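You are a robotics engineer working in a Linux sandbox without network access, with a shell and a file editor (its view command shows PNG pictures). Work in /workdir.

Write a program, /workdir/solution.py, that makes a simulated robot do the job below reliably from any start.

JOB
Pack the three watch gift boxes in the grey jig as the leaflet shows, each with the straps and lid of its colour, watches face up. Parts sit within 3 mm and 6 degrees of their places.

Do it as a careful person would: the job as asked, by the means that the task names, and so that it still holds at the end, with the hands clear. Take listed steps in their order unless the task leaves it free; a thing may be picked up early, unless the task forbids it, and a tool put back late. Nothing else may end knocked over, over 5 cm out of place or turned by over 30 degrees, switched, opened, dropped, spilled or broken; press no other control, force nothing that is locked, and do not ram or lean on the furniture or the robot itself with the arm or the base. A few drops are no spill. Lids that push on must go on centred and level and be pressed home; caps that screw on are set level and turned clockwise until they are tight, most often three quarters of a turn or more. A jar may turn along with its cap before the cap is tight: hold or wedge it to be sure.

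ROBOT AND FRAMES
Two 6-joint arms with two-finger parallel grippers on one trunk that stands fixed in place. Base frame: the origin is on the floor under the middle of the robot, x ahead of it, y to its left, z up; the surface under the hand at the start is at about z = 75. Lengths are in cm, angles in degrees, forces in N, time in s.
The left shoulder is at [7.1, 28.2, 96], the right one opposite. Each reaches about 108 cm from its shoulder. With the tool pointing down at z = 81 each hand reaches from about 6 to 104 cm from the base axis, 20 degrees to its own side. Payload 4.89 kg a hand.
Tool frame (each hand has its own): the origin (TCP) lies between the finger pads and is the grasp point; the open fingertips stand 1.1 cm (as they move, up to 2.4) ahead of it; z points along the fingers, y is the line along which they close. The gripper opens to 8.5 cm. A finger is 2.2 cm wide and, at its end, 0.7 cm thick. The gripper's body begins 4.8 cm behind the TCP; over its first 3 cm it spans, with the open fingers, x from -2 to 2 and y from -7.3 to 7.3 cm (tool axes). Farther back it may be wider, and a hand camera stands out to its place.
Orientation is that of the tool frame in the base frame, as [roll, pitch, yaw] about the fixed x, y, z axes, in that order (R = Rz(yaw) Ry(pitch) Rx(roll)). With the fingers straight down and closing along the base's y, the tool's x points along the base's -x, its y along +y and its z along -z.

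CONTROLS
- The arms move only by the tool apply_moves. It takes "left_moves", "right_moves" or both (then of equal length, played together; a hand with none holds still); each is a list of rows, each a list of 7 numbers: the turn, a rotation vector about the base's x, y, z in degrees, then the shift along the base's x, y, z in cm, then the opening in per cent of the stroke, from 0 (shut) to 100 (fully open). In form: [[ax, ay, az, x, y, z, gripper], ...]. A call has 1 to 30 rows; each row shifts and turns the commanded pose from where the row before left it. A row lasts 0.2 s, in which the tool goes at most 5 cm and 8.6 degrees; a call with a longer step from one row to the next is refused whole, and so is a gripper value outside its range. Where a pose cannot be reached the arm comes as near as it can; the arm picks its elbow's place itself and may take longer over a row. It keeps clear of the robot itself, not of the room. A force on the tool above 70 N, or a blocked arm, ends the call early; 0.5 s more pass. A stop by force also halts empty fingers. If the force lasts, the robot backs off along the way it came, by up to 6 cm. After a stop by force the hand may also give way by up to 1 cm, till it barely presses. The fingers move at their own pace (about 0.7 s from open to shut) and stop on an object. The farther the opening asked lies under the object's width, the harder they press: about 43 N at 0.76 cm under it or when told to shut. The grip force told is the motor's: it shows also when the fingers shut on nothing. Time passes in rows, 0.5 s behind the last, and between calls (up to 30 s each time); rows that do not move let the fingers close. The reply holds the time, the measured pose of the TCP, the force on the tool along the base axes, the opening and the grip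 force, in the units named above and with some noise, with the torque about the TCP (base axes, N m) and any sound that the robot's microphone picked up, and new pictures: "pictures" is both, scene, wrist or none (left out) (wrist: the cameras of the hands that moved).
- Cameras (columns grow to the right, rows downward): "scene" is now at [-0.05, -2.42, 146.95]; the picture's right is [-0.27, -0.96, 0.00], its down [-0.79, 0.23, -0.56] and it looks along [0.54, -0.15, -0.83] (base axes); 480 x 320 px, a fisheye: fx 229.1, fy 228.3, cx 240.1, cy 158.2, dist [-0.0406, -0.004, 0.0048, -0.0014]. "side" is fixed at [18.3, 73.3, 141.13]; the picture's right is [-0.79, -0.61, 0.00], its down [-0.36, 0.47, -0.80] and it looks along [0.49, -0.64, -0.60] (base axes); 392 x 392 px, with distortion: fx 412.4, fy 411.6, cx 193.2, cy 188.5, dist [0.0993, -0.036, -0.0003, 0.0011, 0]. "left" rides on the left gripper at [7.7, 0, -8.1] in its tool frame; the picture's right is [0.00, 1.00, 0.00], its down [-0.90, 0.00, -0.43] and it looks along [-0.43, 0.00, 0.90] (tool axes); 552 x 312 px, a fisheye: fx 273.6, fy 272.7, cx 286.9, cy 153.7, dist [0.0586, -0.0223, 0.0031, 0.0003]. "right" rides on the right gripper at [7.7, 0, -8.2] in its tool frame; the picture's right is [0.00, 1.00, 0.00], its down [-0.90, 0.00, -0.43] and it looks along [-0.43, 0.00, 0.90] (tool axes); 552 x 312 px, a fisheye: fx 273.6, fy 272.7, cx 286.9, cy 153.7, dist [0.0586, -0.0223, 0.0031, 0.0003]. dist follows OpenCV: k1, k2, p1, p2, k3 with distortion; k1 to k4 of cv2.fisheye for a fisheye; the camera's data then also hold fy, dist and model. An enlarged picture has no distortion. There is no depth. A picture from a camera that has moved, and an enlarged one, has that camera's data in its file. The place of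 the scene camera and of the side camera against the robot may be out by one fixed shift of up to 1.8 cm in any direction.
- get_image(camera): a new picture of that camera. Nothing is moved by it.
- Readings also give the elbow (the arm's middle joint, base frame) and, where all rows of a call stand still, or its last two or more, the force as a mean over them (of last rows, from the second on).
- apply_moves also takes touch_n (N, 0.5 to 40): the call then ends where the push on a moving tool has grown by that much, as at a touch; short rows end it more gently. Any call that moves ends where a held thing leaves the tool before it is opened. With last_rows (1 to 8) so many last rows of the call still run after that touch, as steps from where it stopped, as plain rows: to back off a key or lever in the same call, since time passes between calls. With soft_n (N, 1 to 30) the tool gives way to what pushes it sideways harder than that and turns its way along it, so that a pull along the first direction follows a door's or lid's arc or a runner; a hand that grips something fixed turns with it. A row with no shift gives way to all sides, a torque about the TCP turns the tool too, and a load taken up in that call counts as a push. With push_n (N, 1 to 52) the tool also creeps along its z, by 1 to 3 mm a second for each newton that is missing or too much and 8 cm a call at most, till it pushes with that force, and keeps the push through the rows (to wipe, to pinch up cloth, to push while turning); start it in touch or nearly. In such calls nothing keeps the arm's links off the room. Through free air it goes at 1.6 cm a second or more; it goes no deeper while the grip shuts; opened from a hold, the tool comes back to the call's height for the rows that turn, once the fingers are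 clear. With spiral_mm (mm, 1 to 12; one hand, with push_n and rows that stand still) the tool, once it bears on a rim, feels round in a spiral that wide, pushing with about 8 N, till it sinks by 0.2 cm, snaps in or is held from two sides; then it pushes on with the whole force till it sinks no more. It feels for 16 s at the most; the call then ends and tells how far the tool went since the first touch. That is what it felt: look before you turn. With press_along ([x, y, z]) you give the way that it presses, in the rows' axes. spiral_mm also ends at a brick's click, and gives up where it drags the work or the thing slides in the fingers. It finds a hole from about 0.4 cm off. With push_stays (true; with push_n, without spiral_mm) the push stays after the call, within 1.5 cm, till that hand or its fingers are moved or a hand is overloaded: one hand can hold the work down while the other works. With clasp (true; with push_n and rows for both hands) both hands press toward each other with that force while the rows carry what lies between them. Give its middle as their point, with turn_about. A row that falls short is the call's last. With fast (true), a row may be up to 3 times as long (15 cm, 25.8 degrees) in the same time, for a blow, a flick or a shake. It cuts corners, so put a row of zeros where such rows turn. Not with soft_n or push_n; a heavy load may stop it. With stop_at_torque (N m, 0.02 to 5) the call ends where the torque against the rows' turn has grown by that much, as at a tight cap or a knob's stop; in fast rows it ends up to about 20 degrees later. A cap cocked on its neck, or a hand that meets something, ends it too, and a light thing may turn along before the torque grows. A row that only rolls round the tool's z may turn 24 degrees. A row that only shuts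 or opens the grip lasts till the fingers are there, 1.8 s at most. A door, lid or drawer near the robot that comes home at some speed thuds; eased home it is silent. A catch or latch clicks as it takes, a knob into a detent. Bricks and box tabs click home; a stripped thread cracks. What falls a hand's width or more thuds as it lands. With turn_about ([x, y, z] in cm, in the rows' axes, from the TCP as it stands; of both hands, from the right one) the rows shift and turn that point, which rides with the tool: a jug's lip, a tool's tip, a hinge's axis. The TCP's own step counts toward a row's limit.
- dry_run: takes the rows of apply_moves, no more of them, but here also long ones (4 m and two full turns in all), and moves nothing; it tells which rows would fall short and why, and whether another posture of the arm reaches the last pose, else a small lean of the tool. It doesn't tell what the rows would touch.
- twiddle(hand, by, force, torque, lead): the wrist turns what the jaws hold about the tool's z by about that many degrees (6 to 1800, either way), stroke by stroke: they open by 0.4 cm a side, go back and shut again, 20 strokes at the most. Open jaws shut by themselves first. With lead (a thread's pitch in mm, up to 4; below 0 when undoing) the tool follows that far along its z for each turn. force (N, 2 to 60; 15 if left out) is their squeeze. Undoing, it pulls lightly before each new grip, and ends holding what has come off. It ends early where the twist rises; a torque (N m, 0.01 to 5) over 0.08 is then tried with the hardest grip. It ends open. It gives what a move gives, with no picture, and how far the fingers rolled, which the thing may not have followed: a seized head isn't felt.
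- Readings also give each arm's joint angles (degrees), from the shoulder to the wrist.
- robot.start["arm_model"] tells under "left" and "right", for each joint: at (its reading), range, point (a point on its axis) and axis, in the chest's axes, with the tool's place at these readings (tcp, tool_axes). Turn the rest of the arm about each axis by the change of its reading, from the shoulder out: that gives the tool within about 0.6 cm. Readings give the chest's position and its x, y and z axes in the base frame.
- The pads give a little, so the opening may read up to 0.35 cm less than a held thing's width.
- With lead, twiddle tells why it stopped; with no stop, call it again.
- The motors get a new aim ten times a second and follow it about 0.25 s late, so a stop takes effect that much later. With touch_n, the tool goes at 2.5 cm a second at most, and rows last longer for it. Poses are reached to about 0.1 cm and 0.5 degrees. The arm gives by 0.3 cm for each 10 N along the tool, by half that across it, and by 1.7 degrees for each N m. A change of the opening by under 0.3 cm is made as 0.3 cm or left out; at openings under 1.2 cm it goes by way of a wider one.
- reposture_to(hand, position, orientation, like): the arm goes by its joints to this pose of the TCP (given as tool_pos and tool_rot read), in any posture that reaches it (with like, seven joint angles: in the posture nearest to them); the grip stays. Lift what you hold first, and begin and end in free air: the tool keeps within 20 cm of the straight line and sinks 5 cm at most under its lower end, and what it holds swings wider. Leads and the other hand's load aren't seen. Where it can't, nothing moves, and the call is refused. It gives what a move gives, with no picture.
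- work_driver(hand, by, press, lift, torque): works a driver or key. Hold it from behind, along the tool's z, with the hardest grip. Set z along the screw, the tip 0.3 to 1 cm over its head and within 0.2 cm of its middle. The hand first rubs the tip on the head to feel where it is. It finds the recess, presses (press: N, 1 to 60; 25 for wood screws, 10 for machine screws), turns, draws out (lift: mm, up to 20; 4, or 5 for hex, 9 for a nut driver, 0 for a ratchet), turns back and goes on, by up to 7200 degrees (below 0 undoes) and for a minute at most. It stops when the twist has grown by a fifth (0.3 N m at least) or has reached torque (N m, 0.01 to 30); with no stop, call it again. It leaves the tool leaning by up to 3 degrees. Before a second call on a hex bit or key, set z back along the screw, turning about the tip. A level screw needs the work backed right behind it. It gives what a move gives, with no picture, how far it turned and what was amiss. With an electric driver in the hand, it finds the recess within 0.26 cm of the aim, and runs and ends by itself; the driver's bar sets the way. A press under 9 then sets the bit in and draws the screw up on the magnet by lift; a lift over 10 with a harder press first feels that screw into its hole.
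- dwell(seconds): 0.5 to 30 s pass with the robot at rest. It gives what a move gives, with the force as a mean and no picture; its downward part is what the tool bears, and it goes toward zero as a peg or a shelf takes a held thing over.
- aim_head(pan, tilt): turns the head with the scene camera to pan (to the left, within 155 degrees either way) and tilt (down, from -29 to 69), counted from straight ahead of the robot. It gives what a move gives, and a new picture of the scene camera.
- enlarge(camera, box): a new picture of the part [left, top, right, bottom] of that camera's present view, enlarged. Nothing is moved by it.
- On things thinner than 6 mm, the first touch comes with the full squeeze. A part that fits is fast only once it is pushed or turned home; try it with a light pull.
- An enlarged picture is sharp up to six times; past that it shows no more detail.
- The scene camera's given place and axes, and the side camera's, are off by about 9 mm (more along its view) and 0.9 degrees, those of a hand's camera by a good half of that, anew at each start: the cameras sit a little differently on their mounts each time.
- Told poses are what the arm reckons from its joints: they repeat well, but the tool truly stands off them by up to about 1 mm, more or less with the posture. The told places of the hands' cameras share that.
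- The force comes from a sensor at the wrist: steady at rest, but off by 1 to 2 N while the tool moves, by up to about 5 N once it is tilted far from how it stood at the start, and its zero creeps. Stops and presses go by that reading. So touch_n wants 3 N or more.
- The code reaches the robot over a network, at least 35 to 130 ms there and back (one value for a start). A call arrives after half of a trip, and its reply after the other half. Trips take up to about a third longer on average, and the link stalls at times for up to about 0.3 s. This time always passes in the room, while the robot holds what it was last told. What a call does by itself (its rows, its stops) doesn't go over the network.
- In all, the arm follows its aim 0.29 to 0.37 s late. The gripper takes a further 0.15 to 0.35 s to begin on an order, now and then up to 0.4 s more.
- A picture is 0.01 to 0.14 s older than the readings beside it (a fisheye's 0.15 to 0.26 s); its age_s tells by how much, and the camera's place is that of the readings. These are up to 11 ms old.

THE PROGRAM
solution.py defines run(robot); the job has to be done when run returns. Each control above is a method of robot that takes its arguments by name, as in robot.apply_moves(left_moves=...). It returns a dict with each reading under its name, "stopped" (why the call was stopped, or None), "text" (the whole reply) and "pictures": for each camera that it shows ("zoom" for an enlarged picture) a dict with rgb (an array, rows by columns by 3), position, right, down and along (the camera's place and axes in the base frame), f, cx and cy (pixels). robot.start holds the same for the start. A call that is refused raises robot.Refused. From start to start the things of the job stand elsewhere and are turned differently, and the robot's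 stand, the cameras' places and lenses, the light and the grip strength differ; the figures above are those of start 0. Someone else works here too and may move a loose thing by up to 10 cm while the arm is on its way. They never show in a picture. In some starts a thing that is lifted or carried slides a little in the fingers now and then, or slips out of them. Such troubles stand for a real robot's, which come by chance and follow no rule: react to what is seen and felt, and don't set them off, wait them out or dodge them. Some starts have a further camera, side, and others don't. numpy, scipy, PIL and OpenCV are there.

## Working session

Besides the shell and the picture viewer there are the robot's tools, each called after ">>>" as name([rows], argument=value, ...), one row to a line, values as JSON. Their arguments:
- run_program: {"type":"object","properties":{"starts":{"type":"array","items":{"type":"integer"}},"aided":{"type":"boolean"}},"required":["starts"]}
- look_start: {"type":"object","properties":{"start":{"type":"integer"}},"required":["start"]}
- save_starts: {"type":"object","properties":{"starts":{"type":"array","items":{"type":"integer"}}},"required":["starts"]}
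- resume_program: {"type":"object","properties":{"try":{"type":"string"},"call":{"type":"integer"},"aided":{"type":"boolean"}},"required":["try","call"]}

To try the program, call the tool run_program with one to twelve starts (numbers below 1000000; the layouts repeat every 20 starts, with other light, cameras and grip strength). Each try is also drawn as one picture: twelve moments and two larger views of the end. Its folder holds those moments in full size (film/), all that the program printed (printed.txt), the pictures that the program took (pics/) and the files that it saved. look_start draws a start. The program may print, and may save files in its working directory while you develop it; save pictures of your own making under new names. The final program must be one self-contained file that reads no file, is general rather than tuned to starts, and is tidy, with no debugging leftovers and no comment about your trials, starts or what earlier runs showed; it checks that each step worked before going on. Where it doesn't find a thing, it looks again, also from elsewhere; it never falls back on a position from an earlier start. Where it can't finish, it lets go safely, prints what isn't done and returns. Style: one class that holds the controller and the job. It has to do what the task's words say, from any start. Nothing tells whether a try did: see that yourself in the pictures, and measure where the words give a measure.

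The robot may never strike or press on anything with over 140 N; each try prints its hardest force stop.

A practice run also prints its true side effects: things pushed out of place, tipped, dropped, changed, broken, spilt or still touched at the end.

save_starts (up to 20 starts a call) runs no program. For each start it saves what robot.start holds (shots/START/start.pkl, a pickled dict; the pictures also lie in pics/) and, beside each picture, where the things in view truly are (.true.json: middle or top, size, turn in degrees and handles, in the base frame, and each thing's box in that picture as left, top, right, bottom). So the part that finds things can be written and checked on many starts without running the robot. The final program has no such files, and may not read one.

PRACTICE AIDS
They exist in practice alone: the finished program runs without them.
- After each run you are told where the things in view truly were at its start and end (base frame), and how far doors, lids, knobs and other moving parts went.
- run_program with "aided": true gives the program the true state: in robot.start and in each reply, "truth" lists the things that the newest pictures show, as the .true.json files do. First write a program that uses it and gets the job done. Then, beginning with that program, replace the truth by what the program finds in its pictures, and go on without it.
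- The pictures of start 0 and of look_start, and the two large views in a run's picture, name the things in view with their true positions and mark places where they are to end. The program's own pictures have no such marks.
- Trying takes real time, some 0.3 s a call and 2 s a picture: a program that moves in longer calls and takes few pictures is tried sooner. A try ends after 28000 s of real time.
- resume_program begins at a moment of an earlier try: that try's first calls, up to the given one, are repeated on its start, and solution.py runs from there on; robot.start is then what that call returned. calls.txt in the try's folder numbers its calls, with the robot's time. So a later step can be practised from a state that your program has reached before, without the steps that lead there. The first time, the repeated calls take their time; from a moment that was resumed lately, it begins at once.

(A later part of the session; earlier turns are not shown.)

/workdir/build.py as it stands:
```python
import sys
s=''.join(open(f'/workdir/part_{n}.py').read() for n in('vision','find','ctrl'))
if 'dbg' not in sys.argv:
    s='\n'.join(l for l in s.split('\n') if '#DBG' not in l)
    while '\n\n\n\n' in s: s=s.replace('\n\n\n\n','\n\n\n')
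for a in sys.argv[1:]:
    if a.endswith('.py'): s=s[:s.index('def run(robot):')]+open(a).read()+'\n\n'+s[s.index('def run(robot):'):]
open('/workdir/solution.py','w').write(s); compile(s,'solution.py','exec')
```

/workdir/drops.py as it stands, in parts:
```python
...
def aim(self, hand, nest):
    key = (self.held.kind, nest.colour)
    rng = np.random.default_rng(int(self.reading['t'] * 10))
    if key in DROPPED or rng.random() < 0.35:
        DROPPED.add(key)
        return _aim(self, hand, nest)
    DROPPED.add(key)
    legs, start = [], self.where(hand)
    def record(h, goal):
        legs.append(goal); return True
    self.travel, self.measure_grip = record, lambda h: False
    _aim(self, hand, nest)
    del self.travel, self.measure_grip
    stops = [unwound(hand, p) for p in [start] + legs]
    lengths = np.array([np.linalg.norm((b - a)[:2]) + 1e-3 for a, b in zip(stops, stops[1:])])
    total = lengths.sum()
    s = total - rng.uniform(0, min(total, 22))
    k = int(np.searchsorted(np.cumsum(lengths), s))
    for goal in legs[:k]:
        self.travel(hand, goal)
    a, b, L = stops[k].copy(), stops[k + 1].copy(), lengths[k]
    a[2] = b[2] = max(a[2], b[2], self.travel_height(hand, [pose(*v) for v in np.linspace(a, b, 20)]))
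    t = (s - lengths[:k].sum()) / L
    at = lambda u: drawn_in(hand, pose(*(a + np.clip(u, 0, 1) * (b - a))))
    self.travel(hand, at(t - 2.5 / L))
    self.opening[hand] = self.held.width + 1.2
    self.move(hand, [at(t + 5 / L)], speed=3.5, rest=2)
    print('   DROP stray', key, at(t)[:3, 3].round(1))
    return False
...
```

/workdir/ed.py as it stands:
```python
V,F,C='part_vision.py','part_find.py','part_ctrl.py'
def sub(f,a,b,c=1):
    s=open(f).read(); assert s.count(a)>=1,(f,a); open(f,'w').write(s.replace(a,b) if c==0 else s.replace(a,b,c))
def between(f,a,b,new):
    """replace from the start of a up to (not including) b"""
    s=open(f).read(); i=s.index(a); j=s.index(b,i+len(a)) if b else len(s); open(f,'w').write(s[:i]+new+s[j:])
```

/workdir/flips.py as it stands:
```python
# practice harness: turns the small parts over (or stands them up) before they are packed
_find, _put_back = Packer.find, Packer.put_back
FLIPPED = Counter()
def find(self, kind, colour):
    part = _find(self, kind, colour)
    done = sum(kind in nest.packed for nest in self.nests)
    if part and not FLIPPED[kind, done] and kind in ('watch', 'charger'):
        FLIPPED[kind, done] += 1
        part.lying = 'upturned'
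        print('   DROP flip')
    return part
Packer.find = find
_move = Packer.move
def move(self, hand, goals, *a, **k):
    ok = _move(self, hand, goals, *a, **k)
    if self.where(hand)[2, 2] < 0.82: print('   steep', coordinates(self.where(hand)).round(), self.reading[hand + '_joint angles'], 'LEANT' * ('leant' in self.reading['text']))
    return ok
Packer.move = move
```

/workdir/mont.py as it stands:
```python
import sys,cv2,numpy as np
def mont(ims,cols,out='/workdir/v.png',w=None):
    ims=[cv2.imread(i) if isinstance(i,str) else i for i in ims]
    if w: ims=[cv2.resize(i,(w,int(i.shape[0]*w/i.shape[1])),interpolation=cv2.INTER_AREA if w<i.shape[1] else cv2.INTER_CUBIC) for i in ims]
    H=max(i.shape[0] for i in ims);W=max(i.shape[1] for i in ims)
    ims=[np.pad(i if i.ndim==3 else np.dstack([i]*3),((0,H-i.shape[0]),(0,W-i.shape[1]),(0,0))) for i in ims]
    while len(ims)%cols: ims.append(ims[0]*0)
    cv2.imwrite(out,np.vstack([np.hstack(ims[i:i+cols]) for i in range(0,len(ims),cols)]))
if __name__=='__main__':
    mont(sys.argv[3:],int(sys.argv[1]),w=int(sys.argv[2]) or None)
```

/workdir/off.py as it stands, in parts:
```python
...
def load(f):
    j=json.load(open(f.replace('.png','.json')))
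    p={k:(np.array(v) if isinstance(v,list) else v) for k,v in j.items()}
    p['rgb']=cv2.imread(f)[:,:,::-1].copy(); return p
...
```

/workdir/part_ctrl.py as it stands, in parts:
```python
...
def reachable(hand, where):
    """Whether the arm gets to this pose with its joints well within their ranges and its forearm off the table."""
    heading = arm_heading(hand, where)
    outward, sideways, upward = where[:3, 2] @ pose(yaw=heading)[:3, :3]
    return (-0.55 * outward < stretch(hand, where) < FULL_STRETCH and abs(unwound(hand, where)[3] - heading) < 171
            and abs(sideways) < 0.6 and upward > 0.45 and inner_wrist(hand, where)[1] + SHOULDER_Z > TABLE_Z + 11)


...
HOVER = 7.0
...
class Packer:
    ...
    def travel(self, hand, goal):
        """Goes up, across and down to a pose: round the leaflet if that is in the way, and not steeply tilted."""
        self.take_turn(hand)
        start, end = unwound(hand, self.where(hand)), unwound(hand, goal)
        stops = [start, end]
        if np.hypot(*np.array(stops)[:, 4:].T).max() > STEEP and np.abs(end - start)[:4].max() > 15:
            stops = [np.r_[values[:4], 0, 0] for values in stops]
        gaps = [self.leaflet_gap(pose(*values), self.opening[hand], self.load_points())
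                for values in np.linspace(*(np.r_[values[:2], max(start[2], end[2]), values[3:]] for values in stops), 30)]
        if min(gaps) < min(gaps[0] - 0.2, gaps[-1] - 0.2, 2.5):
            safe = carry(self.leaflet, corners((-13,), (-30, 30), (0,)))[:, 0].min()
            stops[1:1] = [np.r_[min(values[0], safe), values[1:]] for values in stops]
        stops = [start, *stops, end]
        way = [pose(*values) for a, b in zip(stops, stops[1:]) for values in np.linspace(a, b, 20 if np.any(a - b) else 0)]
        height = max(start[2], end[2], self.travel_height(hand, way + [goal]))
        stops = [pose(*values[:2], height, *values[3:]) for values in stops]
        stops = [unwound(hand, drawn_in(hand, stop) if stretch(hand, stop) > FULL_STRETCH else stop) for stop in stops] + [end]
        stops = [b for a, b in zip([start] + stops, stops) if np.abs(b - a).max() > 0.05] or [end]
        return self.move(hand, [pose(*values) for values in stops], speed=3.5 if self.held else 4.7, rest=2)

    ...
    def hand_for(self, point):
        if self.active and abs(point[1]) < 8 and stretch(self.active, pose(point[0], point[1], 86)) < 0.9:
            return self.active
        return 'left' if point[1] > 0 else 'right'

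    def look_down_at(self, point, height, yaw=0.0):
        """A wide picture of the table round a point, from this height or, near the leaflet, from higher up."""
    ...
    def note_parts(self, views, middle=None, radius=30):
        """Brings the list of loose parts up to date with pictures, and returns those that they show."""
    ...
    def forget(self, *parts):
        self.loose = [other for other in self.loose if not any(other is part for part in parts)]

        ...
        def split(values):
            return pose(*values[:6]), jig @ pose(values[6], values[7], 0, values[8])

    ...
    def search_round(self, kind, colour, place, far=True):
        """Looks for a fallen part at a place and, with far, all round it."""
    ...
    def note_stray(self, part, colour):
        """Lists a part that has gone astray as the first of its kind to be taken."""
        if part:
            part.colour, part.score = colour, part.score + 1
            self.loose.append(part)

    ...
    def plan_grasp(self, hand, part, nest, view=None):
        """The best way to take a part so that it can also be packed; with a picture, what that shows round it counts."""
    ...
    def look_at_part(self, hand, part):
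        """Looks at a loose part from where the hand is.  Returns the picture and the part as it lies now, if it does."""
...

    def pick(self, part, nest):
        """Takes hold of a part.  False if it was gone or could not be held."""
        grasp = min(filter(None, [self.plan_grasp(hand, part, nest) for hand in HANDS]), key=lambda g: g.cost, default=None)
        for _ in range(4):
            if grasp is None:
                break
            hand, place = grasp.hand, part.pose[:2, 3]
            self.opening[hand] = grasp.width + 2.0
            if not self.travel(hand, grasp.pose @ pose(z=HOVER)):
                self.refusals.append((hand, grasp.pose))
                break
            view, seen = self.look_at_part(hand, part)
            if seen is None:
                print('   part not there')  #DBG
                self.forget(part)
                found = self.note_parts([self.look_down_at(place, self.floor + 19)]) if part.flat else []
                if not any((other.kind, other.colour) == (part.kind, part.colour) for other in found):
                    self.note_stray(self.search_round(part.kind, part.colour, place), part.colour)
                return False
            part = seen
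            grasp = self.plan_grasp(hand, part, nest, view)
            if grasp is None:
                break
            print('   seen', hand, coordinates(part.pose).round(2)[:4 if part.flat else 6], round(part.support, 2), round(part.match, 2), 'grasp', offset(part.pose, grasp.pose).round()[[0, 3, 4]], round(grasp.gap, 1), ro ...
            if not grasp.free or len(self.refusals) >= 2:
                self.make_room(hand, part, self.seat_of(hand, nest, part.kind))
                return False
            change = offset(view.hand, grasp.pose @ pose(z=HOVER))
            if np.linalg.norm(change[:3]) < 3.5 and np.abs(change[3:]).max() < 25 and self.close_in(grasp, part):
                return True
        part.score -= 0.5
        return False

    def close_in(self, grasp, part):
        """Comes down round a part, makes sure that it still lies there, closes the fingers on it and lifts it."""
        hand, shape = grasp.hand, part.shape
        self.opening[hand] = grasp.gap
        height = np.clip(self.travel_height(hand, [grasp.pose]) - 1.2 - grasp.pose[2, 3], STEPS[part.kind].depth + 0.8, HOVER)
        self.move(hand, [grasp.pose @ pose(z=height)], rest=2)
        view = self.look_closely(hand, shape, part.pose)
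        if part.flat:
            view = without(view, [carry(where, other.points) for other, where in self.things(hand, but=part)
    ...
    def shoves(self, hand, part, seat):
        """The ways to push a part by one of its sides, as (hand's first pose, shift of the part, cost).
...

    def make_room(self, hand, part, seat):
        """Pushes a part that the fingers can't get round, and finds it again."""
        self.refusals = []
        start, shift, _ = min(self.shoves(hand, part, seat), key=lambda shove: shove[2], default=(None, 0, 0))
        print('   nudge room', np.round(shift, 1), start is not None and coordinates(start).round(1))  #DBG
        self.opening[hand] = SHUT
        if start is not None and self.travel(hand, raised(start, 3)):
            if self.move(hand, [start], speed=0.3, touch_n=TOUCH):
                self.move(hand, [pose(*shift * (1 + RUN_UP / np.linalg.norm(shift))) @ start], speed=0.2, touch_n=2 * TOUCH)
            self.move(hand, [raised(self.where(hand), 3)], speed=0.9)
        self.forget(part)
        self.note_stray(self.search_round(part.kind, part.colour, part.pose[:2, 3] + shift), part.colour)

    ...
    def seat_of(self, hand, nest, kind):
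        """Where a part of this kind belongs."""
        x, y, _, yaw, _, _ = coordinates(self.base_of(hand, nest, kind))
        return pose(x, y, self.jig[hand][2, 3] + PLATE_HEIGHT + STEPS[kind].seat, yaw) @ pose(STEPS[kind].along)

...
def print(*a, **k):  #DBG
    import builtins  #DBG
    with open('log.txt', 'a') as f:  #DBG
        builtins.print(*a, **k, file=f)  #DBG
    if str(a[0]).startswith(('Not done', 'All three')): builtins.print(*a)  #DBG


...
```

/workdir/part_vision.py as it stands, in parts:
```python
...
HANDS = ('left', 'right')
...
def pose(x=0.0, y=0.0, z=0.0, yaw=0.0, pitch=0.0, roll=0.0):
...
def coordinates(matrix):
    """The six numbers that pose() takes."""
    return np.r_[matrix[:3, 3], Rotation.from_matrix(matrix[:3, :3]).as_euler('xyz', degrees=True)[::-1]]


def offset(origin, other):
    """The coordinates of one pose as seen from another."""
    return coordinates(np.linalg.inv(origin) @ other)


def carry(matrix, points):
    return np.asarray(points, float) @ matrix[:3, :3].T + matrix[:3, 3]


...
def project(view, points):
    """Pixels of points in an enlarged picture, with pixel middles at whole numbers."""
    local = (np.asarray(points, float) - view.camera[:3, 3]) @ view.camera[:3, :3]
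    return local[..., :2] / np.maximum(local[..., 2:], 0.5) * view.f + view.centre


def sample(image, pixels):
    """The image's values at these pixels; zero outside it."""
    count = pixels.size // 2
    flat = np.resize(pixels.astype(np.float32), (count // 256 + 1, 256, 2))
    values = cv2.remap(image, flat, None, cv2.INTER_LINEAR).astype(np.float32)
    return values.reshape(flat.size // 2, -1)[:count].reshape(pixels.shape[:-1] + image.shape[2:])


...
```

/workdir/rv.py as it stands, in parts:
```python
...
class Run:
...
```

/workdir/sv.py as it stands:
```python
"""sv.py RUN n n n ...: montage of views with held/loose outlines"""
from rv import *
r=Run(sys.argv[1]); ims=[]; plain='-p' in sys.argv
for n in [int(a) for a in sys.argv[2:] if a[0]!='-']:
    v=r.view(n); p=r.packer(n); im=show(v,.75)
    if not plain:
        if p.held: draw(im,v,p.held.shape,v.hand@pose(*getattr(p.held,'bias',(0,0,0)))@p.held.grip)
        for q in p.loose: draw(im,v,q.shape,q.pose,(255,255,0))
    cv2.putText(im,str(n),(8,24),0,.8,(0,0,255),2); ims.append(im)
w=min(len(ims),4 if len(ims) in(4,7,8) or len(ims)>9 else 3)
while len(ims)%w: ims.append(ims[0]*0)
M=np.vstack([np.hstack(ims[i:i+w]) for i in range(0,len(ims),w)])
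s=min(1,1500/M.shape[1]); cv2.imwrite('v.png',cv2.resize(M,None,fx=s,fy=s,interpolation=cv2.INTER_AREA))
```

```bash
cd /workdir && export OMP_NUM_THREADS=1 && python3 - <<'E'
from ed import *
sub(C,"np.linspace(a, b, 20 if np.any(a - b) else 0)]","np.linspace(a, b, 20)]")
sub(C,"way + [goal]))","way))")
sub(C,"abs(sideways) < 0.6 and","abs(sideways) < 0.72 and")
between(C,"    def pick(self","    def close_in(",'''    def pick(self, part, nest):
        """Takes hold of a part.  False if it was gone or could not be held."""
        grasp = min(filter(None, [self.plan_grasp(hand, part, nest) for hand in HANDS]), key=lambda g: g.cost, default=None)
        if grasp is None:
            self.make_room(self.hand_for(part.pose[:2, 3]), part, nest)
            return False
        for _ in range(4):
            hand, place = grasp.hand, part.pose[:2, 3]
            self.opening[hand] = grasp.width + 2.0
            if not self.travel(hand, grasp.pose @ pose(z=HOVER)):
                self.refusals.append((hand, grasp.pose))
                break
            view, seen = self.look_at_part(hand, part)
            if seen is None:
                print('   part not there')  #DBG
                self.forget(part)
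                found = self.note_parts([self.look_down_at(place, self.floor + 19)]) if part.flat else []
                if not any((other.kind, other.colour) == (part.kind, part.colour) for other in found):
                    self.note_stray(self.search_round(part.kind, part.colour, place), part.colour)
                return False
            part = seen
            grasp = self.plan_grasp(hand, part, nest, view)
            if grasp is None:
                break
            print('   seen', hand, coordinates(part.pose).round(2)[:4 if part.flat else 6], round(part.support, 2), round(part.match, 2), 'grasp', offset(part.pose, grasp.pose).round()[[0, 3, 4]], round(grasp.gap, 1), round(grasp.cost, 1))  #DBG
            if not grasp.free or len(self.refusals) >= 2:
                self.make_room(hand, part, nest)
                return False
            change = offset(view.hand, grasp.pose @ pose(z=HOVER))
            if np.linalg.norm(change[:3]) < 3.5 and np.abs(change[3:]).max() < 25 and self.close_in(grasp, part):
                return True
        part.score -= 0.5
        return False

''')
sub(C,"    def make_room(self, hand, part, seat):","    def make_room(self, hand, part, nest):")
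sub(C,"        start, shift, _ = min(self.shoves(hand, part, seat), key=lambda shove: shove[2], default=(None, 0, 0))",
"        shoves = self.shoves(hand, part, self.seat_of(hand, nest, part.kind))\n        start, shift, _ = min(shoves, key=lambda shove: shove[2], default=(None, 0, 0))")
E
python3 build.py dbg flips.py && cat dr.py stats.py | head -80
```

```text
"""dr.py RUN: one line per step of a drop run: number of attempts and notable events"""
import re,sys,glob
for d in sorted(glob.glob(f'runs/{sys.argv[1]}*')):
    steps={}; cur=None
    for l in open(d+'/log.txt').read().splitlines():
        m=re.search(r'(bottom|straps|inlay|watch|charger|lid) (\w+) ([\d.]+)$',l)
        if m and not 'recheck' in l: cur=steps.setdefault(m[1][:3]+' '+m[2],[]); cur.append('|'); continue
        if cur is None: continue
        for pat,t in (('DROP','D'),('left the tool','SLIP'),('STOP(?!.*left the tool)','STOP'),('SHORT','SHORT'),('refused','ref'),('moved','mov'),('not there','gone'),('put back','back'),('nudge room','room'),('nudge$','drag'),('tipped','tipped'),(r'stray upright \(.*True\)','flat'),(r'stray upright \(.*False\)','askew'),(r'stray upturned \(','upt'),(r'stray on edge \(','edge'),('stray upright None','-'),(r'down \[','d')):
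            if re.search(pat,l): cur.append(t)
    print('==',d[5:],l[-40:]); print('   '+'; '.join(k+' '+' '.join(v)[2:150] for k,v in steps.items() if v!=['|','d']))
"""stats.py RUNPREFIX...: unusual events and per-kind statistics of debug logs"""
import re,sys,glob,numpy as np
np.set_printoptions(suppress=True,precision=2,linewidth=200)
S={}
vec=lambda s:[np.array(m.replace(',',' ').split(),float) for m in re.findall(r'\[([-\d. ,e]+)\]',re.sub(r'\[v\d+\]','',s))]
def short(l): return re.sub(r'([ \[]-?)0\.',r'\1.',re.sub(r' +',' ',re.sub(r' *\[v(\d+)\]',r' v\1',l)).replace('[ ','[').replace(' ]',']')).strip()[:150]
for d in sorted(sum((glob.glob(f'runs/{a}*') for a in sys.argv[1:] if a[0]!='-'),[])):
    L=open(d+'/log.txt').read().splitlines(); ev=[]; head=''; prev=None; nd=0
    for l in L:
        m=re.match(r'(bottom|straps|inlay|watch|charger|lid) (\w+) ([\d.]+)$',l)
        if m:
            kind=m[1]; head=f'{m[1]} {m[2]} {float(m[3]):.0f}'; nd=0
            if prev==m.group(1,2): head='+'+head
            prev=m.group(1,2); continue
        for key in ('inspect','down','held','first','base'):
            if re.search(r'\b'+key+r' \[',l):
                v=vec(l)[-1 if key=='base' else 0]; su=re.search(r'\] ([\d.]+)',l)
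                S.setdefault((key,kind),[]).append(np.r_[v,float(su[1]) if su else 0])
        if 'down [' in l:
            nd+=1
            if nd>1: ev.append(head+': try %d '%nd+short(l)[:60])
        if re.search(r'STOP|SHORT|refused|moved|not there|put back|round \[|Not done:|nudge|stray|Trace|recheck.*XX',l) or len(re.findall(r'\[v\d+\]',l))>6 and head: ev.append(head+': '+short(l))
    print('==',d[5:],L[-1][-60:],head); [print('  ',e) for e in ev[:40 if '-l' in sys.argv else 16] if '-q' not in sys.argv]; len(ev)>16 and print('   ...',len(ev))
if '-s' in sys.argv:
  for k in sorted(S):
    A=np.array(S[k]); print(*k,len(A),'med',np.median(A,0),'sd',A.std(0)[:-1],'minsup %.2f'%A[:,-1].min())
```

>>> run_program(starts=[316,318,319], aided=true)

```text
start 316: the program ran to its end; ended at 1216 s after 727 calls; force stops 0; side effects: none; picture: runs/026_start316/film.png
truly, at the start (base frame, cm): black box bottom middle [60.9, 38.1, 75.9], turned -95.0 degrees; black strap pack middle [59.1, -42.4, 75.5], turned -166.0 degrees; brown box inlay middle [78.6, -18.8, 76.0], turned -89.0 degrees; finished smartwatch middle [78.7, -11.2, 75.6], turned -84.0 degrees; round white charger middle [50.7, 37.5, 75.5], turned 116.0 degrees; black box lid middle [72.2, 50.3, 76.2], turned -8.0 degrees; pink box bottom middle [54.6, 54.1, 75.9], turned 101.0 degrees; pink strap pack middle [58.8, -14.3, 75.5], turned 3.0 degrees; brown box inlay middle [71.0, -27.5, 76.0], turned -104.0 degrees; finished smartwatch middle [52.1, -4.8, 75.6], turned -33.0 degrees; round white charger middle [51.7, 2.5, 75.5], turned -59.0 degrees; pink box lid middle [71.6, 26.3, 76.2], turned 109.0 degrees; blue box bottom middle [55.0, 27.5, 75.9], turned -66.0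 degrees; blue strap pack middle [56.6, -26.8, 75.5], turned -92.0 degrees; brown box inlay middle [75.5, -39.4, 76.0], turned 20.0 degrees; finished smartwatch middle [51.2, 13.6, 75.6], turned 162.0 degrees
truly, at the end (base frame, cm): black box bottom middle [72.5, 14.5, 76.5], turned -90.0 degrees; black strap pack middle [72.5, 14.6, 76.3], turned -90.0 degrees; brown box inlay middle [72.6, 5.0, 77.8], turned -90.0 degrees; finished smartwatch middle [74.9, -4.5, 78.9], turned -90.0 degrees; round white charger middle [69.5, -4.5, 78.9], turned 101.0 degrees; black box lid middle [72.5, 14.6, 78.7], turned -90.0 degrees; pink box bottom middle [72.6, 5.0, 76.5], turned 90.0 degrees; pink strap pack middle [72.5, 5.0, 76.3], turned -91.0 degrees; brown box inlay middle [72.5, -4.5, 77.8], turned -90.0 degrees; finished smartwatch middle [74.9, 14.5, 78.9], turned -90.0 degrees; round white charger middle [69.6, 5.1, 78.9], turned -56.0 degrees; pink box lid middle [72.5, 5.0, 78.7], turned 90.0 degrees; blue box bottom middle [72.5, -4.5, 76.5], turned -90.0 degrees; blue strap pack middle [72.4, -4.6, 76.3], turned -89.0 degrees; brown box inlay middle [72.5, 14.6, 77.8], turned -90.0 degrees; finished smartwatch middle [75.0, 5.0, 78.9], turned -90.0 degrees
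All three boxes are packed.

start 318: the program ran to its end; ended at 1211 s after 655 calls; force stops 0; side effects: none; picture: runs/026_start318/film.png
truly, at the start (base frame, cm): black box bottom middle [48.1, 21.4, 75.9], turned 43.0 degrees; black strap pack middle [52.4, -56.1, 75.5], turned 96.0 degrees; brown box inlay middle [74.6, -36.9, 76.0], turned -98.0 degrees; finished smartwatch middle [53.9, -6.9, 75.6], turned -35.0 degrees; round white charger middle [52.7, 0.1, 75.5], turned 2.0 degrees; black box lid middle [81.4, 40.8, 76.2], turned -174.0 degrees; pink box bottom middle [51.4, 41.5, 75.9], turned 4.0 degrees; pink strap pack middle [78.2, -50.2, 75.5], turned 5.0 degrees; brown box inlay middle [65.6, -45.3, 76.0], turned -95.0 degrees; finished smartwatch middle [56.3, -27.1, 75.6], turned -146.0 degrees; round white charger middle [45.9, -17.8, 75.5], turned 6.0 degrees; pink box lid middle [71.1, 12.7, 76.2], turned -93.0 degrees; blue box bottom middle [48.9, 7.7, 75.9], turned -74.0 degrees; blue strap pack middle [51.6, -38.4, 75.5], turned -63.0 degrees; brown box inlay middle [65.7, -59.8, 76.0], turned -132.0 degrees; finished smartwatch middle [78.6, -14.1, 75.6], turned -163.0 degrees
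truly, at the end (base frame, cm): black box bottom middle [67.4, -0.5, 76.5], turned 90.0 degrees; black strap pack middle [67.3, -0.6, 76.3], turned -90.0 degrees; brown box inlay middle [67.4, -0.6, 77.8], turned -90.0 degrees; finished smartwatch middle [69.9, -10.0, 78.9], turned -90.0 degrees; round white charger middle [52.7, 0.1, 75.5], turned 2.0 degrees; black box lid middle [81.4, 40.8, 76.2], turned -174.0 degrees; pink box bottom middle [67.4, -9.9, 76.5], turned 90.0 degrees; pink strap pack middle [67.3, -10.0, 76.3], turned -90.0 degrees; brown box inlay middle [67.5, -19.5, 77.8], turned -90.0 degrees; finished smartwatch middle [50.9, -37.9, 75.6], turned 118.0 degrees; round white charger middle [45.9, -17.8, 75.5], turned 6.0 degrees; pink box lid middle [71.1, 12.7, 76.2], turned -93.0 degrees; blue box bottom middle [67.5, -19.5, 76.5], turned -90.0 degrees; blue strap pack middle [67.4, -19.5, 76.3], turned -90.0 degrees; brown box inlay middle [67.4, -10.0, 77.8], turned -90.0 degrees; finished smartwatch middle [69.8, -0.6, 78.9], turned -90.0 degrees
Not done: the right arm could not be drawn back
Not done: the watch of the blue box
Not done: the charger of the black box
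Not done: the charger of the pink box
Not done: the charger of the blue box
Not done: the lid of the black box
Not done: the lid of the pink box
Not done: the lid of the blue box

start 319: the program ran to its end; ended at 1437 s after 691 calls; force stops 0; side effects: none; picture: runs/026_start319/film.png
truly, at the start (base frame, cm): black box bottom middle [53.2, 36.7, 75.9], turned -78.0 degrees; black strap pack middle [52.7, -15.6, 75.5], turned -79.0 degrees; brown box inlay middle [75.6, -22.9, 76.0], turned -96.0 degrees; finished smartwatch middle [47.8, 4.6, 75.6], turned -171.0 degrees; round white charger middle [45.3, 15.1, 75.5], turned 47.0 degrees; black box lid middle [81.3, 32.5, 76.2], turned 154.0 degrees; pink box bottom middle [65.4, 46.8, 75.9], turned -82.0 degrees; pink strap pack middle [70.9, -52.1, 75.5], turned 102.0 degrees; brown box inlay middle [65.6, -31.5, 76.0], turned -73.0 degrees; finished smartwatch middle [53.3, 2.0, 75.6], turned 14.0 degrees; round white charger middle [79.9, 2.9, 75.5], turned 42.0 degrees; pink box lid middle [73.2, 19.4, 76.2], turned -108.0 degrees; blue box bottom middle [54.0, 16.0, 75.9], turned 171.0 degrees; blue strap pack middle [64.9, -44.1, 75.5], turned 93.0 degrees; brown box inlay middle [51.1, -44.7, 76.0], turned 162.0 degrees; finished smartwatch middle [50.0, -6.4, 75.6], turned -101.0 degrees
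truly, at the end (base frame, cm): black box bottom middle [67.5, 9.5, 76.5], turned -90.0 degrees; black strap pack middle [67.5, 9.5, 76.3], turned -90.0 degrees; brown box inlay middle [67.4, -9.5, 77.8], turned -90.0 degrees; finished smartwatch middle [71.3, -54.0, 75.5], turned -168.0 degrees; round white charger middle [64.5, 9.4, 78.9], turned 55.0 degrees; black box lid middle [67.5, 9.5, 78.7], turned 90.0 degrees; pink box bottom middle [67.5, 0.0, 76.5], turned -90.0 degrees; pink strap pack middle [73.5, -36.7, 75.5], turned 173.0 degrees; brown box inlay middle [67.5, 9.5, 77.8], turned -90.0 degrees; finished smartwatch middle [69.9, 9.6, 78.9], turned -90.0 degrees; round white charger middle [70.9, -52.1, 76.6], turned 53.0 degrees; pink box lid middle [73.2, 19.4, 76.2], turned -108.0 degrees; blue box bottom middle [67.4, -9.5, 76.5], turned 90.0 degrees; blue strap pack middle [67.4, -9.5, 76.3], turned -89.0 degrees; brown box inlay middle [51.1, -44.7, 76.0], turned 162.0 degrees; finished smartwatch middle [69.7, -9.5, 78.9], turned -90.0 degrees
Not done: the straps of the pink box
Not done: the inlay of the pink box
Not done: the watch of the pink box
Not done: the charger of the pink box
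Not done: the lid of the pink box
```

```bash
cd /workdir && export OMP_NUM_THREADS=1 && python3 dr.py 026; grep -h -E "steep|SHORT" runs/026*/log.txt | cut -c1-150 | awk 'NR%3==1' | head -40
```

```text
== 026_start316 All three boxes are packed.
   str black SLIP askew | d drag; wat black D back SLIP flat | d; wat pink D back flat | d askew; wat blue D back flat | d; cha black D back flat | d; cha pink D ref SHORT ref room flat | d; cha blue D back flat | d
== 026_start318 , 36.8, 0.0, 159.8, 221.4, 45.3, -57.5] 
   str blue d drag; inl black d d tipped d d d tipped d tipped d d d d askew | d tipped d tipped d tipped d d askew | d d tipped d tipped d d tipped d tipped d d d; inl pink SLIP flat | d; wat black D back flat | d; wat pink D ref ref room flat | d; wat blue D back - upt | back SHORT SHORT SHORT - SHORT SHORT SHORT - SHORT SHORT SHORT - SHORT SHORT SHORT - SHORT SHORT SHORT - | SHORT SHORT | SHORT | SHOR
== 026_start319 Not done: the lid of the pink box
   str pink SLIP - - - - - |; wat black D ref SHORT SHORT | room flat | d; wat blue D back - - - - - | ref SHORT SHORT | room flat | d; cha black D back flat | d; cha blue D back - - - - - | d
   steep [56.  2. 81. 58. 56.  0.] [36.1, 72.5, 0.0, 26.2, 44.3, 108.0, -12.4] 
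   steep [53. -3. 79. 57. 56. -1.] [34.3, 62.0, 0.0, 51.7, 60.0, 109.0, -13.0] 
   [v118]   steep [ 53.  13.  77. -17.  62.  -0.] [17.6, 59.5, 0.0, 61.7, 59.3, 89.7, 0.1] 
   steep [ 56.  54.  77. -18.  62.   0.] [-14.6, 53.1, 0.0, 76.1, 71.2, 119.1, -16.8] 
   steep [ 61.   5.  79. -75.  62.   0.] [34.6, 68.8, 0.0, 39.9, 53.5, 124.7, -21.6] 
   steep [ 56.  53.  80. -33.  62.   1.] [-10.4, 47.6, 0.0, 83.5, 77.5, 128.3, -24.2] 
   steep [60.  3. 81.  0. 62.  0.] [18.6, 72.5, 0.0, 29.4, 41.2, 73.5, 9.1] 
   SHORT left [56.46  2.58 78.74] [56.9, 2.57, 79.18] [179.4, -60.1, -179.3] [19.4, 66.2, 0.0, 43.7, 51.3, 73.3, 10.3] t: 900.1
   steep [58.  4. 80. 15. 62.  0.] [14.2, 62.1, 0.0, 52.6, 55.8, 64.3, 14.7] 
   steep [59.  5. 80. 15. 65.  1.] [13.6, 65.7, 0.0, 45.6, 49.4, 64.7, 13.1] 
   [v248]   steep [53. 37. 77. -0. 62. -0.] [-7.4, 50.4, 0.0, 80.5, 69.0, 96.7, -3.6] 
   steep [ 52.  55.  79. -19. -46.   0.] [-54.3, 32.4, 0.0, 147.3, 196.3, 46.6, -66.6] 
   steep [57. -3. 80. 54. 56. -0.] [32.5, 67.8, 0.0, 38.0, 51.6, 108.1, -12.4] 
   steep [59. -0. 82. 54. 56. -1.] [33.2, 73.0, 0.0, 24.8, 43.8, 108.0, -12.3] 
   steep [56. -3. 79. 55. 56.  0.] [32.2, 66.2, 0.0, 42.2, 54.3, 108.2, -12.9] 
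   steep [ 59. -31.  79. -56.  62.   0.] [-17.6, 45.5, 0.0, 89.3, 78.6, 56.9, 20.0] 
   steep [  53.  -36.   82. -123.  -50.    0.] [7.7, 33.8, 0.0, 101.1, 97.3, 125.8, 143.1] 
   steep [ 57. -30.  80.  57.  62.  -0.] [14.3, 48.2, 0.0, 80.1, 74.6, 126.6, -23.5] 
   steep [ 54. -35.  78.  57.  62.   0.] [10.8, 45.1, 0.0, 91.2, 83.5, 129.8, -26.1] 
   steep [ 49. -39.  81.  28. -50.  -1.] [-40.5, 37.2, 0.0, 159.8, 221.7, 45.3, -57.5] 
   [v230]   SHORT right [ 58.08 -42.6   91.95] [48.98, -38.7, 81.05] [-179.1, 49.8, -152.3] [-40.5, 36.8, 0.0, 159.8, 221.4, 45.3, -57.5] t: 1069.5
   steep [ 49. -39.  81.  28. -50.  -1.] [-40.5, 36.8, 0.0, 159.8, 221.4, 45.3, -57.5] 
   [v233]   SHORT right [ 47.08 -42.6   91.95] [48.98, -38.7, 81.05] [-179.1, 49.8, -152.3] [-40.5, 36.8, 0.0, 159.8, 221.4, 45.3, -57.5] t: 1093.7
   steep [ 49. -39.  81.  28. -50.  -1.] [-40.5, 36.8, 0.0, 159.8, 221.4, 45.3, -57.5] 
   [v236]   SHORT right [ 69.08 -42.6   91.95] [48.98, -38.7, 81.05] [-179.1, 49.8, -152.3] [-40.5, 36.8, 0.0, 159.8, 221.4, 45.3, -57.5] t: 1118.1
   steep [ 49. -39.  81.  28. -50.  -1.] [-40.5, 36.8, 0.0, 159.8, 221.4, 45.3, -57.5] 
   [v239]   SHORT right [ 58.08 -55.6   91.95] [48.98, -38.7, 81.05] [-179.1, 49.8, -152.3] [-40.5, 36.8, 0.0, 159.8, 221.4, 45.3, -57.5] t: 1143.4
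   steep [ 49. -39.  81.  28. -50.  -1.] [-40.5, 36.8, 0.0, 159.8, 221.4, 45.3, -57.5] 
   [v242]   SHORT right [ 58.08 -29.6   91.95] [48.98, -38.7, 81.05] [-179.1, 49.8, -152.3] [-40.5, 36.8, 0.0, 159.8, 221.4, 45.3, -57.5] t: 1169.3
   steep [ 49. -39.  81.  28. -50.  -1.] [-40.5, 36.8, 0.0, 159.8, 221.4, 45.3, -57.5] 
   [v245]   SHORT right [ 50.48 -38.1   84.65] [48.98, -38.7, 81.05] [-179.1, 49.8, -152.3] [-40.5, 36.8, 0.0, 159.8, 221.4, 45.3, -57.5] t: 1197.9
   steep [ 49. -39.  81.  28. -50.  -1.] [-40.5, 36.8, 0.0, 159.8, 221.4, 45.3, -57.5] 
   SHORT right [ 52.38 -37.    84.45] [48.98, -38.7, 81.05] [-179.1, 49.8, -152.3] [-40.5, 36.8, 0.0, 159.8, 221.4, 45.3, -57.5] t: 1202.5
   steep [ 49. -39.  81.  28. -50.  -1.] [-40.5, 36.8, 0.0, 159.8, 221.4, 45.3, -57.5] 
   SHORT right [ 47.98 -48.    98.05] [48.98, -38.7, 81.05] [-179.1, 49.8, -152.3] [-40.5, 36.8, 0.0, 159.8, 221.4, 45.3, -57.5] t: 1205.7
   steep [ 49. -39.  81.  28. -50.  -1.] [-40.5, 36.8, 0.0, 159.8, 221.4, 45.3, -57.5] 
   SHORT right [ 47.98 -48.    98.05] [48.98, -38.7, 81.05] [-179.1, 49.8, -152.3] [-40.5, 36.8, 0.0, 159.8, 221.4, 45.3, -57.5] t: 1208.7
   steep [ 49. -39.  81.  28. -50.  -1.] [-40.5, 36.8, 0.0, 159.8, 221.4, 45.3, -57.5] 
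   steep [ 58.  -8.  81. -11.  62.   1.] [12.5, 60.5, 0.0, 53.9, 54.6, 69.2, 11.5] 
   SHORT right [54.76 -7.27 78.85] [55.27, -7.42, 79.18] [178.9, -60.8, 169.6] [13.3, 57.3, 0.0, 62.4, 61.4, 68.4, 12.2] t: 669.9
```

```bash
cd /workdir && grep -n -m1 "straps pink" -A34 runs/026_start319/log.txt | sed -E 's/ +/ /g' | cut -c1-190; echo ...; tail -32 runs/026_start318/log.txt | grep -v -E "^(right_|chest|head|left)" | sed -E 's/ +/ /g' | cut -c1-260
```

```text
49:straps pink 265.2
50- [v50] seen right [ 70.89 -52.14 74.98 -168.06] 0.52 0.82 grasp [-0. 0. 0.] 5.6 1.1
51- [v51] grip 4.44 7.3 [0.4, -0.8, -0.7] bias -0.0
52- [v52] first [ 0. -0.02 -0.01 -0.01 -0.6 0.01] 0.81 or [ 0. -0.02 -0.01 -0. -0.61 0.1 ] 0.81 6.9
53- route [[9.0, -17.0], [9.0, 0.0]]
54- STOP stopped in row 15 (right hand): the held thing left the tool; the commanded pose is now the measured one [73.78, -33.75, 81.6] 4.12 0.0 284.2
55- [v53] [v54] [v55] stray upright None [ 73.2 -37.3]
56- [v56] [v57] [v58] stray upright None [ 62.2 -37.3]
57- [v59] [v60] [v61] stray upright None [ 84.2 -37.3]
58- [v62] [v63] [v64] stray upright None [ 73.2 -50.3]
59- [v65] [v66] [v67] stray upright None [ 73.2 -24.3]
60-straps pink 351.8
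61- [v68] [v69] [v70] [v71] [v72] [v73] [v74] [v75] [v76] [v77] [v78] [v79] [v80] [v81] [v82] [v83] [v84] [v85] [v86] [v87] [v88] [v89] [v90] [v91] [v92] [v93] [v94] [v95] [v96] [v97] [v98] 
62- [v112] seen right [ 64.95 -44.15 74.98 -177.17] 0.95 0.92 grasp [-0. -0. 0.] 5.6 1.2
63- [v113] grip 4.44 7.4 [-0.2, -0.5, 0.1] bias -0.02
64- [v114] first [-0. -0.02 -0.04 -0. -0.63 0.03] 0.92 or [-0. -0.02 -0.04 0. -0.64 0.18] 0.92 6.9
65- route [[9.0, -9.0]]
66- [v115] held [ 0.01 -0. -0. 0.02 -0.04 0. ] 0.9 or [ 0.01 0. -0.01 0.03 -0.04 0.14] 0.9 6.9
67- [v116] base [0.03 0.05 0.05] 0.85 0.3
68- down [-0.03 -0.07 1.59 0.08 -0.17 0.13] short 1.51 False [-0.1, -0.4, -0.3] 6.9
69- [v117] held [-0. 0. 0. -0. 0.02 0. ] 0.92 or [-0. 0. 0.01 -0. 0.03 0.16] 0.93 6.9
70- [v118] level [-0. -0.04 -0.02 0.64 -0.31 0.29] 0.94 free [-0. -0.04 -0.02 0.64 -0.32 0.34] 0.94
71- inspect [-0. -0.04 -0.02 0.64 -0.31 0.29] 0.94 0.89
72- base [-0.01 -0.04 -0.01] 0.81 1.0
73- recheck straps black
74- [v119] level [ 0.01 -0.04 -0.02 -0.3 -0.18 0.05] 0.95 free [ 0.01 -0.04 -0.02 -0.3 -0.2 0.07] 0.95
75- inspect [ 0.01 -0.04 -0.02 -0.3 -0.18 0.05] 0.95 0.91
76- base [ 0.03 -0.05 0.03] 0.75 1.0
77- recheck bottom pink
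78- [v120] level [-0.02 0. -0.05 0.19 -0.43 0.03] 0.71 free [-0.02 0. -0.05 0.19 -0.47 0.04] 0.71
79- inspect [-0.02 0. -0.05 0.19 -0.43 0.03] 0.71 0.7
80- recheck straps blue
81- [v121] level [-0. -0.01 -0.05 0.63 -0.36 0.35] 0.94 free [-0. -0.01 -0.05 0.63 -0.36 0.41] 0.94
82- inspect [-0. -0.01 -0.05 0.63 -0.36 0.35] 0.94 0.9
83- base [-0.01 -0.01 0. ] 0.77 1.0
...
 SHORT right [ 50.88 -38. 84.45] [48.98, -38.7, 81.05] [-179.1, 49.8, -152.3] [-40.5, 36.8, 0.0, 159.8, 221.4, 45.3, -57.5] t: 1200.8
 steep [ 49. -39. 81. 28. -50. -1.] [-40.5, 36.8, 0.0, 159.8, 221.4, 45.3, -57.5] 
watch blue 1200.8
 SHORT right [ 52.38 -37. 84.45] [48.98, -38.7, 81.05] [-179.1, 49.8, -152.3] [-40.5, 36.8, 0.0, 159.8, 221.4, 45.3, -57.5] t: 1202.5
 steep [ 49. -39. 81. 28. -50. -1.] [-40.5, 36.8, 0.0, 159.8, 221.4, 45.3, -57.5] 
watch blue 1202.5
 SHORT right [ 48.48 -39.2 84.45] [48.98, -38.7, 81.05] [-179.1, 49.8, -152.3] [-40.5, 36.8, 0.0, 159.8, 221.4, 45.3, -57.5] t: 1203.5
 steep [ 49. -39. 81. 28. -50. -1.] [-40.5, 36.8, 0.0, 159.8, 221.4, 45.3, -57.5] 
watch blue 1203.5
 SHORT right [ 53.38 -36.6 84.45] [48.98, -38.7, 81.05] [-179.1, 49.8, -152.3] [-40.5, 36.8, 0.0, 159.8, 221.4, 45.3, -57.5] t: 1204.5
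 steep [ 49. -39. 81. 28. -50. -1.] [-40.5, 36.8, 0.0, 159.8, 221.4, 45.3, -57.5] 
watch blue 1204.5
 SHORT right [ 47.98 -48. 98.05] [48.98, -38.7, 81.05] [-179.1, 49.8, -152.3] [-40.5, 36.8, 0.0, 159.8, 221.4, 45.3, -57.5] t: 1205.7
 steep [ 49. -39. 81. 28. -50. -1.] [-40.5, 36.8, 0.0, 159.8, 221.4, 45.3, -57.5] 
 SHORT right [ 47.98 -48. 98.05] [48.98, -38.7, 81.05] [-179.1, 49.8, -152.3] [-40.5, 36.8, 0.0, 159.8, 221.4, 45.3, -57.5] t: 1206.7
 steep [ 49. -39. 81. 28. -50. -1.] [-40.5, 36.8, 0.0, 159.8, 221.4, 45.3, -57.5] 
 SHORT right [ 47.98 -48. 98.05] [48.98, -38.7, 81.05] [-179.1, 49.8, -152.3] [-40.5, 36.8, 0.0, 159.8, 221.4, 45.3, -57.5] t: 1207.7
 steep [ 49. -39. 81. 28. -50. -1.] [-40.5, 36.8, 0.0, 159.8, 221.4, 45.3, -57.5] 
Not done: the right arm could not be drawn back
Not done: the watch of the blue box
Not done: the charger of the black box
Not done: the charger of the pink box
Not done: the charger of the blue box
Not done: the lid of the black box
Not done: the lid of the pink box
Not done: the lid of the blue box
 SHORT right [ 47.98 -48. 98.05] [48.98, -38.7, 81.05] [-179.1, 49.8, -152.3] [-40.5, 36.8, 0.0, 159.8, 221.4, 45.3, -57.5] t: 1208.7
 steep [ 49. -39. 81. 28. -50. -1.] [-40.5, 36.8, 0.0, 159.8, 221.4, 45.3, -57.5] 
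 SHORT right [ 47.98 -48. 98.05] [48.98, -38.7, 81.05] [-179.1, 49.8, -152.3] [-40.5, 36.8, 0.0, 159.8, 221.4, 45.3, -57.5] t: 1209.7
 steep [ 49. -39. 81. 28. -50. -1.] [-40.5, 36.8, 0.0, 159.8, 221.4, 45.3, -57.5] 
 SHORT right [ 47.98 -48. 98.05] [48.98, -38.7, 81.05] [-179.1, 49.8, -152.3] [-40.5, 36.8, 0.0, 159.8, 221.4, 45.3, -57.5] t: 1210.7
 steep [ 49. -39. 81. 28. -50. -1.] [-40.5, 36.8, 0.0, 159.8, 221.4, 45.3, -57.5] 
```

```bash
cd /workdir && export OMP_NUM_THREADS=1; python3 sv.py 026_start319 50 53 54 55 -p; python3 - <<'E'
from rv import *
r=Run('026_start319')
for n in (53,54,55): print([t for t in r.rec[n]['truth'] or [] if 'pink strap' in t['name']])
E
```

```text
[{'name': 'pink strap pack', 'centre': [73.5, -36.7, 75.5], 'size': [4.5, 11.0, 1.0], 'yaw': 173.0, 'tilt': 0, 'foot_top_z': [75.0, 76.0]}]
[{'name': 'pink strap pack', 'centre': [73.5, -36.7, 75.5], 'size': [4.5, 11.0, 1.0], 'yaw': 173.0, 'tilt': 0, 'foot_top_z': [75.0, 76.0]}]
[{'name': 'pink strap pack', 'centre': [73.5, -36.7, 75.5], 'size': [4.5, 11.0, 1.0], 'yaw': 173.0, 'tilt': 0, 'foot_top_z': [75.0, 76.0]}]
```

View /workdir/v.png

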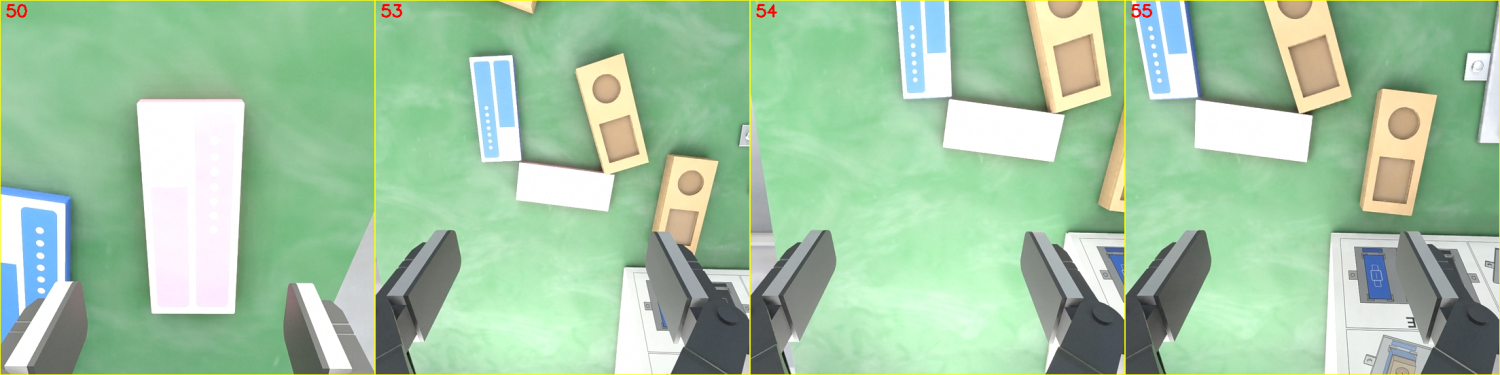

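```bash
cd /workdir && export OMP_NUM_THREADS=1 && python3 - <<'E'
from rv import *
r=Run('026_start319')
k=0
for n in range(25,len(r)-1):
    a,b=r.rec[n]['view'],r.rec[n+1]['view']
    if a['name']==b['name'] and np.abs(a['hand']-b['hand']).max()<0.02 and abs(a['f']/b['f']-1)>0.2:
        A,B=r.view(n),r.view(n+1)
        if A.f<B.f: A,B=B,A
        Y,X=np.indices((552,552))[:,::8,::8]; P=carry(A.camera,np.dstack([(X-A.centre[0])/A.f,(Y-A.centre[1])/A.f,X*0+1])*10)
        ca,cb=sample(A.smooth,project(A,P)),sample(B.smooth,project(B,P)); ok=(cb.min(-1)>30)&(cb.max(-1)<240)&(ca.max(-1)<240)
        if ok.sum()>200: print(n,round(A.f),round(B.f),'ratio %.3f'%np.median(ca[ok]/cb[ok]),'means',A.rgb.mean().round(),B.rgb.mean().round()); k+=1
        if k>9: break
for n in list(range(1,13))+list(range(44,68)):
    v=r.view(n); m=v.rgb.reshape(-1,3)[::7].astype(float); g=m[(m[:,1]>m[:,0]*1.15)&(m[:,1]>m[:,2]*1.15)]
    print(n,v.name[0],v.hand[:3,3].round(),'mean',m.mean().round(),'green',np.median(g,0) if len(g) else None,end=' | ' if n%2 else '\n')
E
```

```text
46 947 550 ratio 1.026 means 125.0 134.0
115 958 551 ratio 0.979 means 158.0 148.0
125 974 505 ratio 0.950 means 135.0 134.0
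132 977 509 ratio 1.089 means 166.0 133.0
145 1412 632 ratio 1.013 means 114.0 126.0
148 1444 659 ratio 0.958 means 141.0 145.0
150 1428 652 ratio 0.975 means 142.0 144.0
152 1445 660 ratio 1.070 means 150.0 137.0
154 1428 647 ratio 0.932 means 135.0 143.0
185 1398 586 ratio 1.000 means 138.0 168.0
1 l [ 42.  48. 106.] mean 108.0 green [ 66. 107.  73.] | 2 l [ 62.  48. 106.] mean 98.0 green [ 68. 112.  76.]
3 l [ 82.  48. 106.] mean 108.0 green [ 72. 118.  80.] | 4 l [ 80.  18. 106.] mean 142.0 green [ 83. 137.  91.]
5 l [ 62.  17. 106.] mean 128.0 green [ 87. 140.  94.] | 6 l [ 42.  17. 106.] mean 130.0 green [ 84. 133.  90.]
7 r [ 42. -48. 106.] mean 162.0 green [127. 183. 135.] | 8 r [ 62. -48. 106.] mean 169.0 green [132. 199. 143.]
9 r [ 82. -48. 106.] mean 144.0 green [104. 168. 113.] | 10 r [ 80. -18. 106.] mean 165.0 green [110. 173. 121.]
11 r [ 62. -17. 106.] mean 151.0 green [105. 168. 116.] | 12 r [ 42. -17. 106.] mean 158.0 green [110. 170. 119.]
44 r [ 53. -16.  80.] mean 111.0 green [ 76. 124.  83.]
45 r [ 53. -16.  78.] mean 124.0 green [ 92. 143.  99.] | 46 r [70. 10. 82.] mean 134.0 green [ 89. 132.  93.]
47 r [70. 10. 82.] mean 125.0 green [5. 6. 5.] | 48 r [67. 10. 80.] mean 131.0 green [100. 138. 101.]
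49 r [71. 10. 84.] mean 153.0 green [ 87. 139.  94.] | 50 r [ 71. -52.  84.] mean 154.0 green [108. 175. 117.]
51 r [ 71. -52.  80.] mean 146.0 green [ 87. 142.  95.] | 52 r [ 71. -52.  78.] mean 148.0 green [ 91. 144.  98.]
53 r [ 72. -37.  96.] mean 154.0 green [124. 188. 134.] | 54 r [ 78. -43.  92.] mean 167.0 green [143. 215. 153.]
55 r [ 78. -31.  92.] mean 150.0 green [120. 178. 128.] | 56 r [ 60. -37.  96.] mean 154.0 green [124. 189. 135.]
57 r [ 67. -43.  92.] mean 164.0 green [133. 203. 144.] | 58 r [ 67. -31.  92.] mean 155.0 green [117. 181. 128.]
59 r [ 83. -37.  96.] mean 156.0 green [129. 202. 140.] | 60 r [ 89. -43.  92.] mean 164.0 green [133. 209. 145.]
61 r [ 88. -31.  92.] mean 152.0 green [126. 200. 137.] | 62 r [ 72. -50.  96.] mean 162.0 green [133. 200. 142.]
63 r [ 78. -56.  92.] mean 173.0 green [149. 219. 159.] | 64 r [ 78. -44.  92.] mean 168.0 green [143. 215. 153.]
65 r [ 72. -24.  96.] mean 161.0 green [118. 185. 130.] | 66 r [ 78. -30.  92.] mean 158.0 green [124.5 182.5 132. ]
67 r [ 78. -18.  92.] mean 158.0 green [104. 169. 115.] | 
```

```bash
cd /workdir && export OMP_NUM_THREADS=1 && python3 - <<'E'
import glob,cv2,numpy as np,os
out=[]
for d in sorted(glob.glob('runs/0[12]*')):
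    pics=sorted(glob.glob(d+'/pics/*_zoom.png'),key=lambda f:int(os.path.basename(f).split('_')[0]))
    if len(pics)<24 or int(d[5:8])<13: continue
    L=[]
    for f in pics[:12]:
        m=cv2.imread(f).reshape(-1,3)[::11].astype(float); g=m[(m[:,1]>m[:,0]*1.15)&(m[:,1]>m[:,2]*1.15)]
        L.append(np.median(g[:,1]) if len(g) else 0)
    out.append((d.split('start')[1],int(np.max(L[:6])),int(np.max(L[6:]))))
print(dict((a,(b,c)) for a,b,c in out))
# start pictures: whole frame mean and green level
import pickle
R=[]
for f in sorted(glob.glob('shots/*/start.pkl')):
    s=pickle.load(open(f,'rb'))
    for h in ('left','right'):
        m=s['pictures'][h]['rgb'].reshape(-1,3)[::5].astype(float); g=m[(m[:,1]>m[:,0]*1.15)&(m[:,1]>m[:,2]*1.15)]
        R.append((m.mean(),np.median(g[:,1])))
R=np.array(R); print(len(R),np.sort(R[:,0]).round()[::2], np.sort(R[:,1])[::2])
E
```

```text
{'104': (116, 127), '106': (101, 135), '107': (104, 145), '108': (101, 116), '110': (95, 109), '112': (98, 160), '109': (117, 149), '3': (109, 138), '5': (144, 178), '1': (115, 136), '2': (105, 143), '206': (110, 136), '207': (106, 153), '208': (133, 164), '211': (102, 145), '212': (80, 125), '213': (110, 137), '300': (94, 106), '301': (89, 94), '302': (81, 104), '303': (101, 115), '304': (111, 147), '305': (99, 129), '306': (122, 157), '309': (96, 140), '310': (108, 158), '314': (94, 120), '315': (85, 98), '317': (126, 166), '316': (85, 122), '318': (85, 114), '319': (140, 199)}
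40 [ 71.  80.  83.  85.  88.  92.  93.  95.  96.  96.  97.  97.  98. 101.
 106. 110. 111. 118. 122. 128.] [ 73.  77.  81.  84.  85.  87.  90.  91.  92.  93.  96. 101. 103. 106.
 110. 111. 118. 126. 128. 130.]
```

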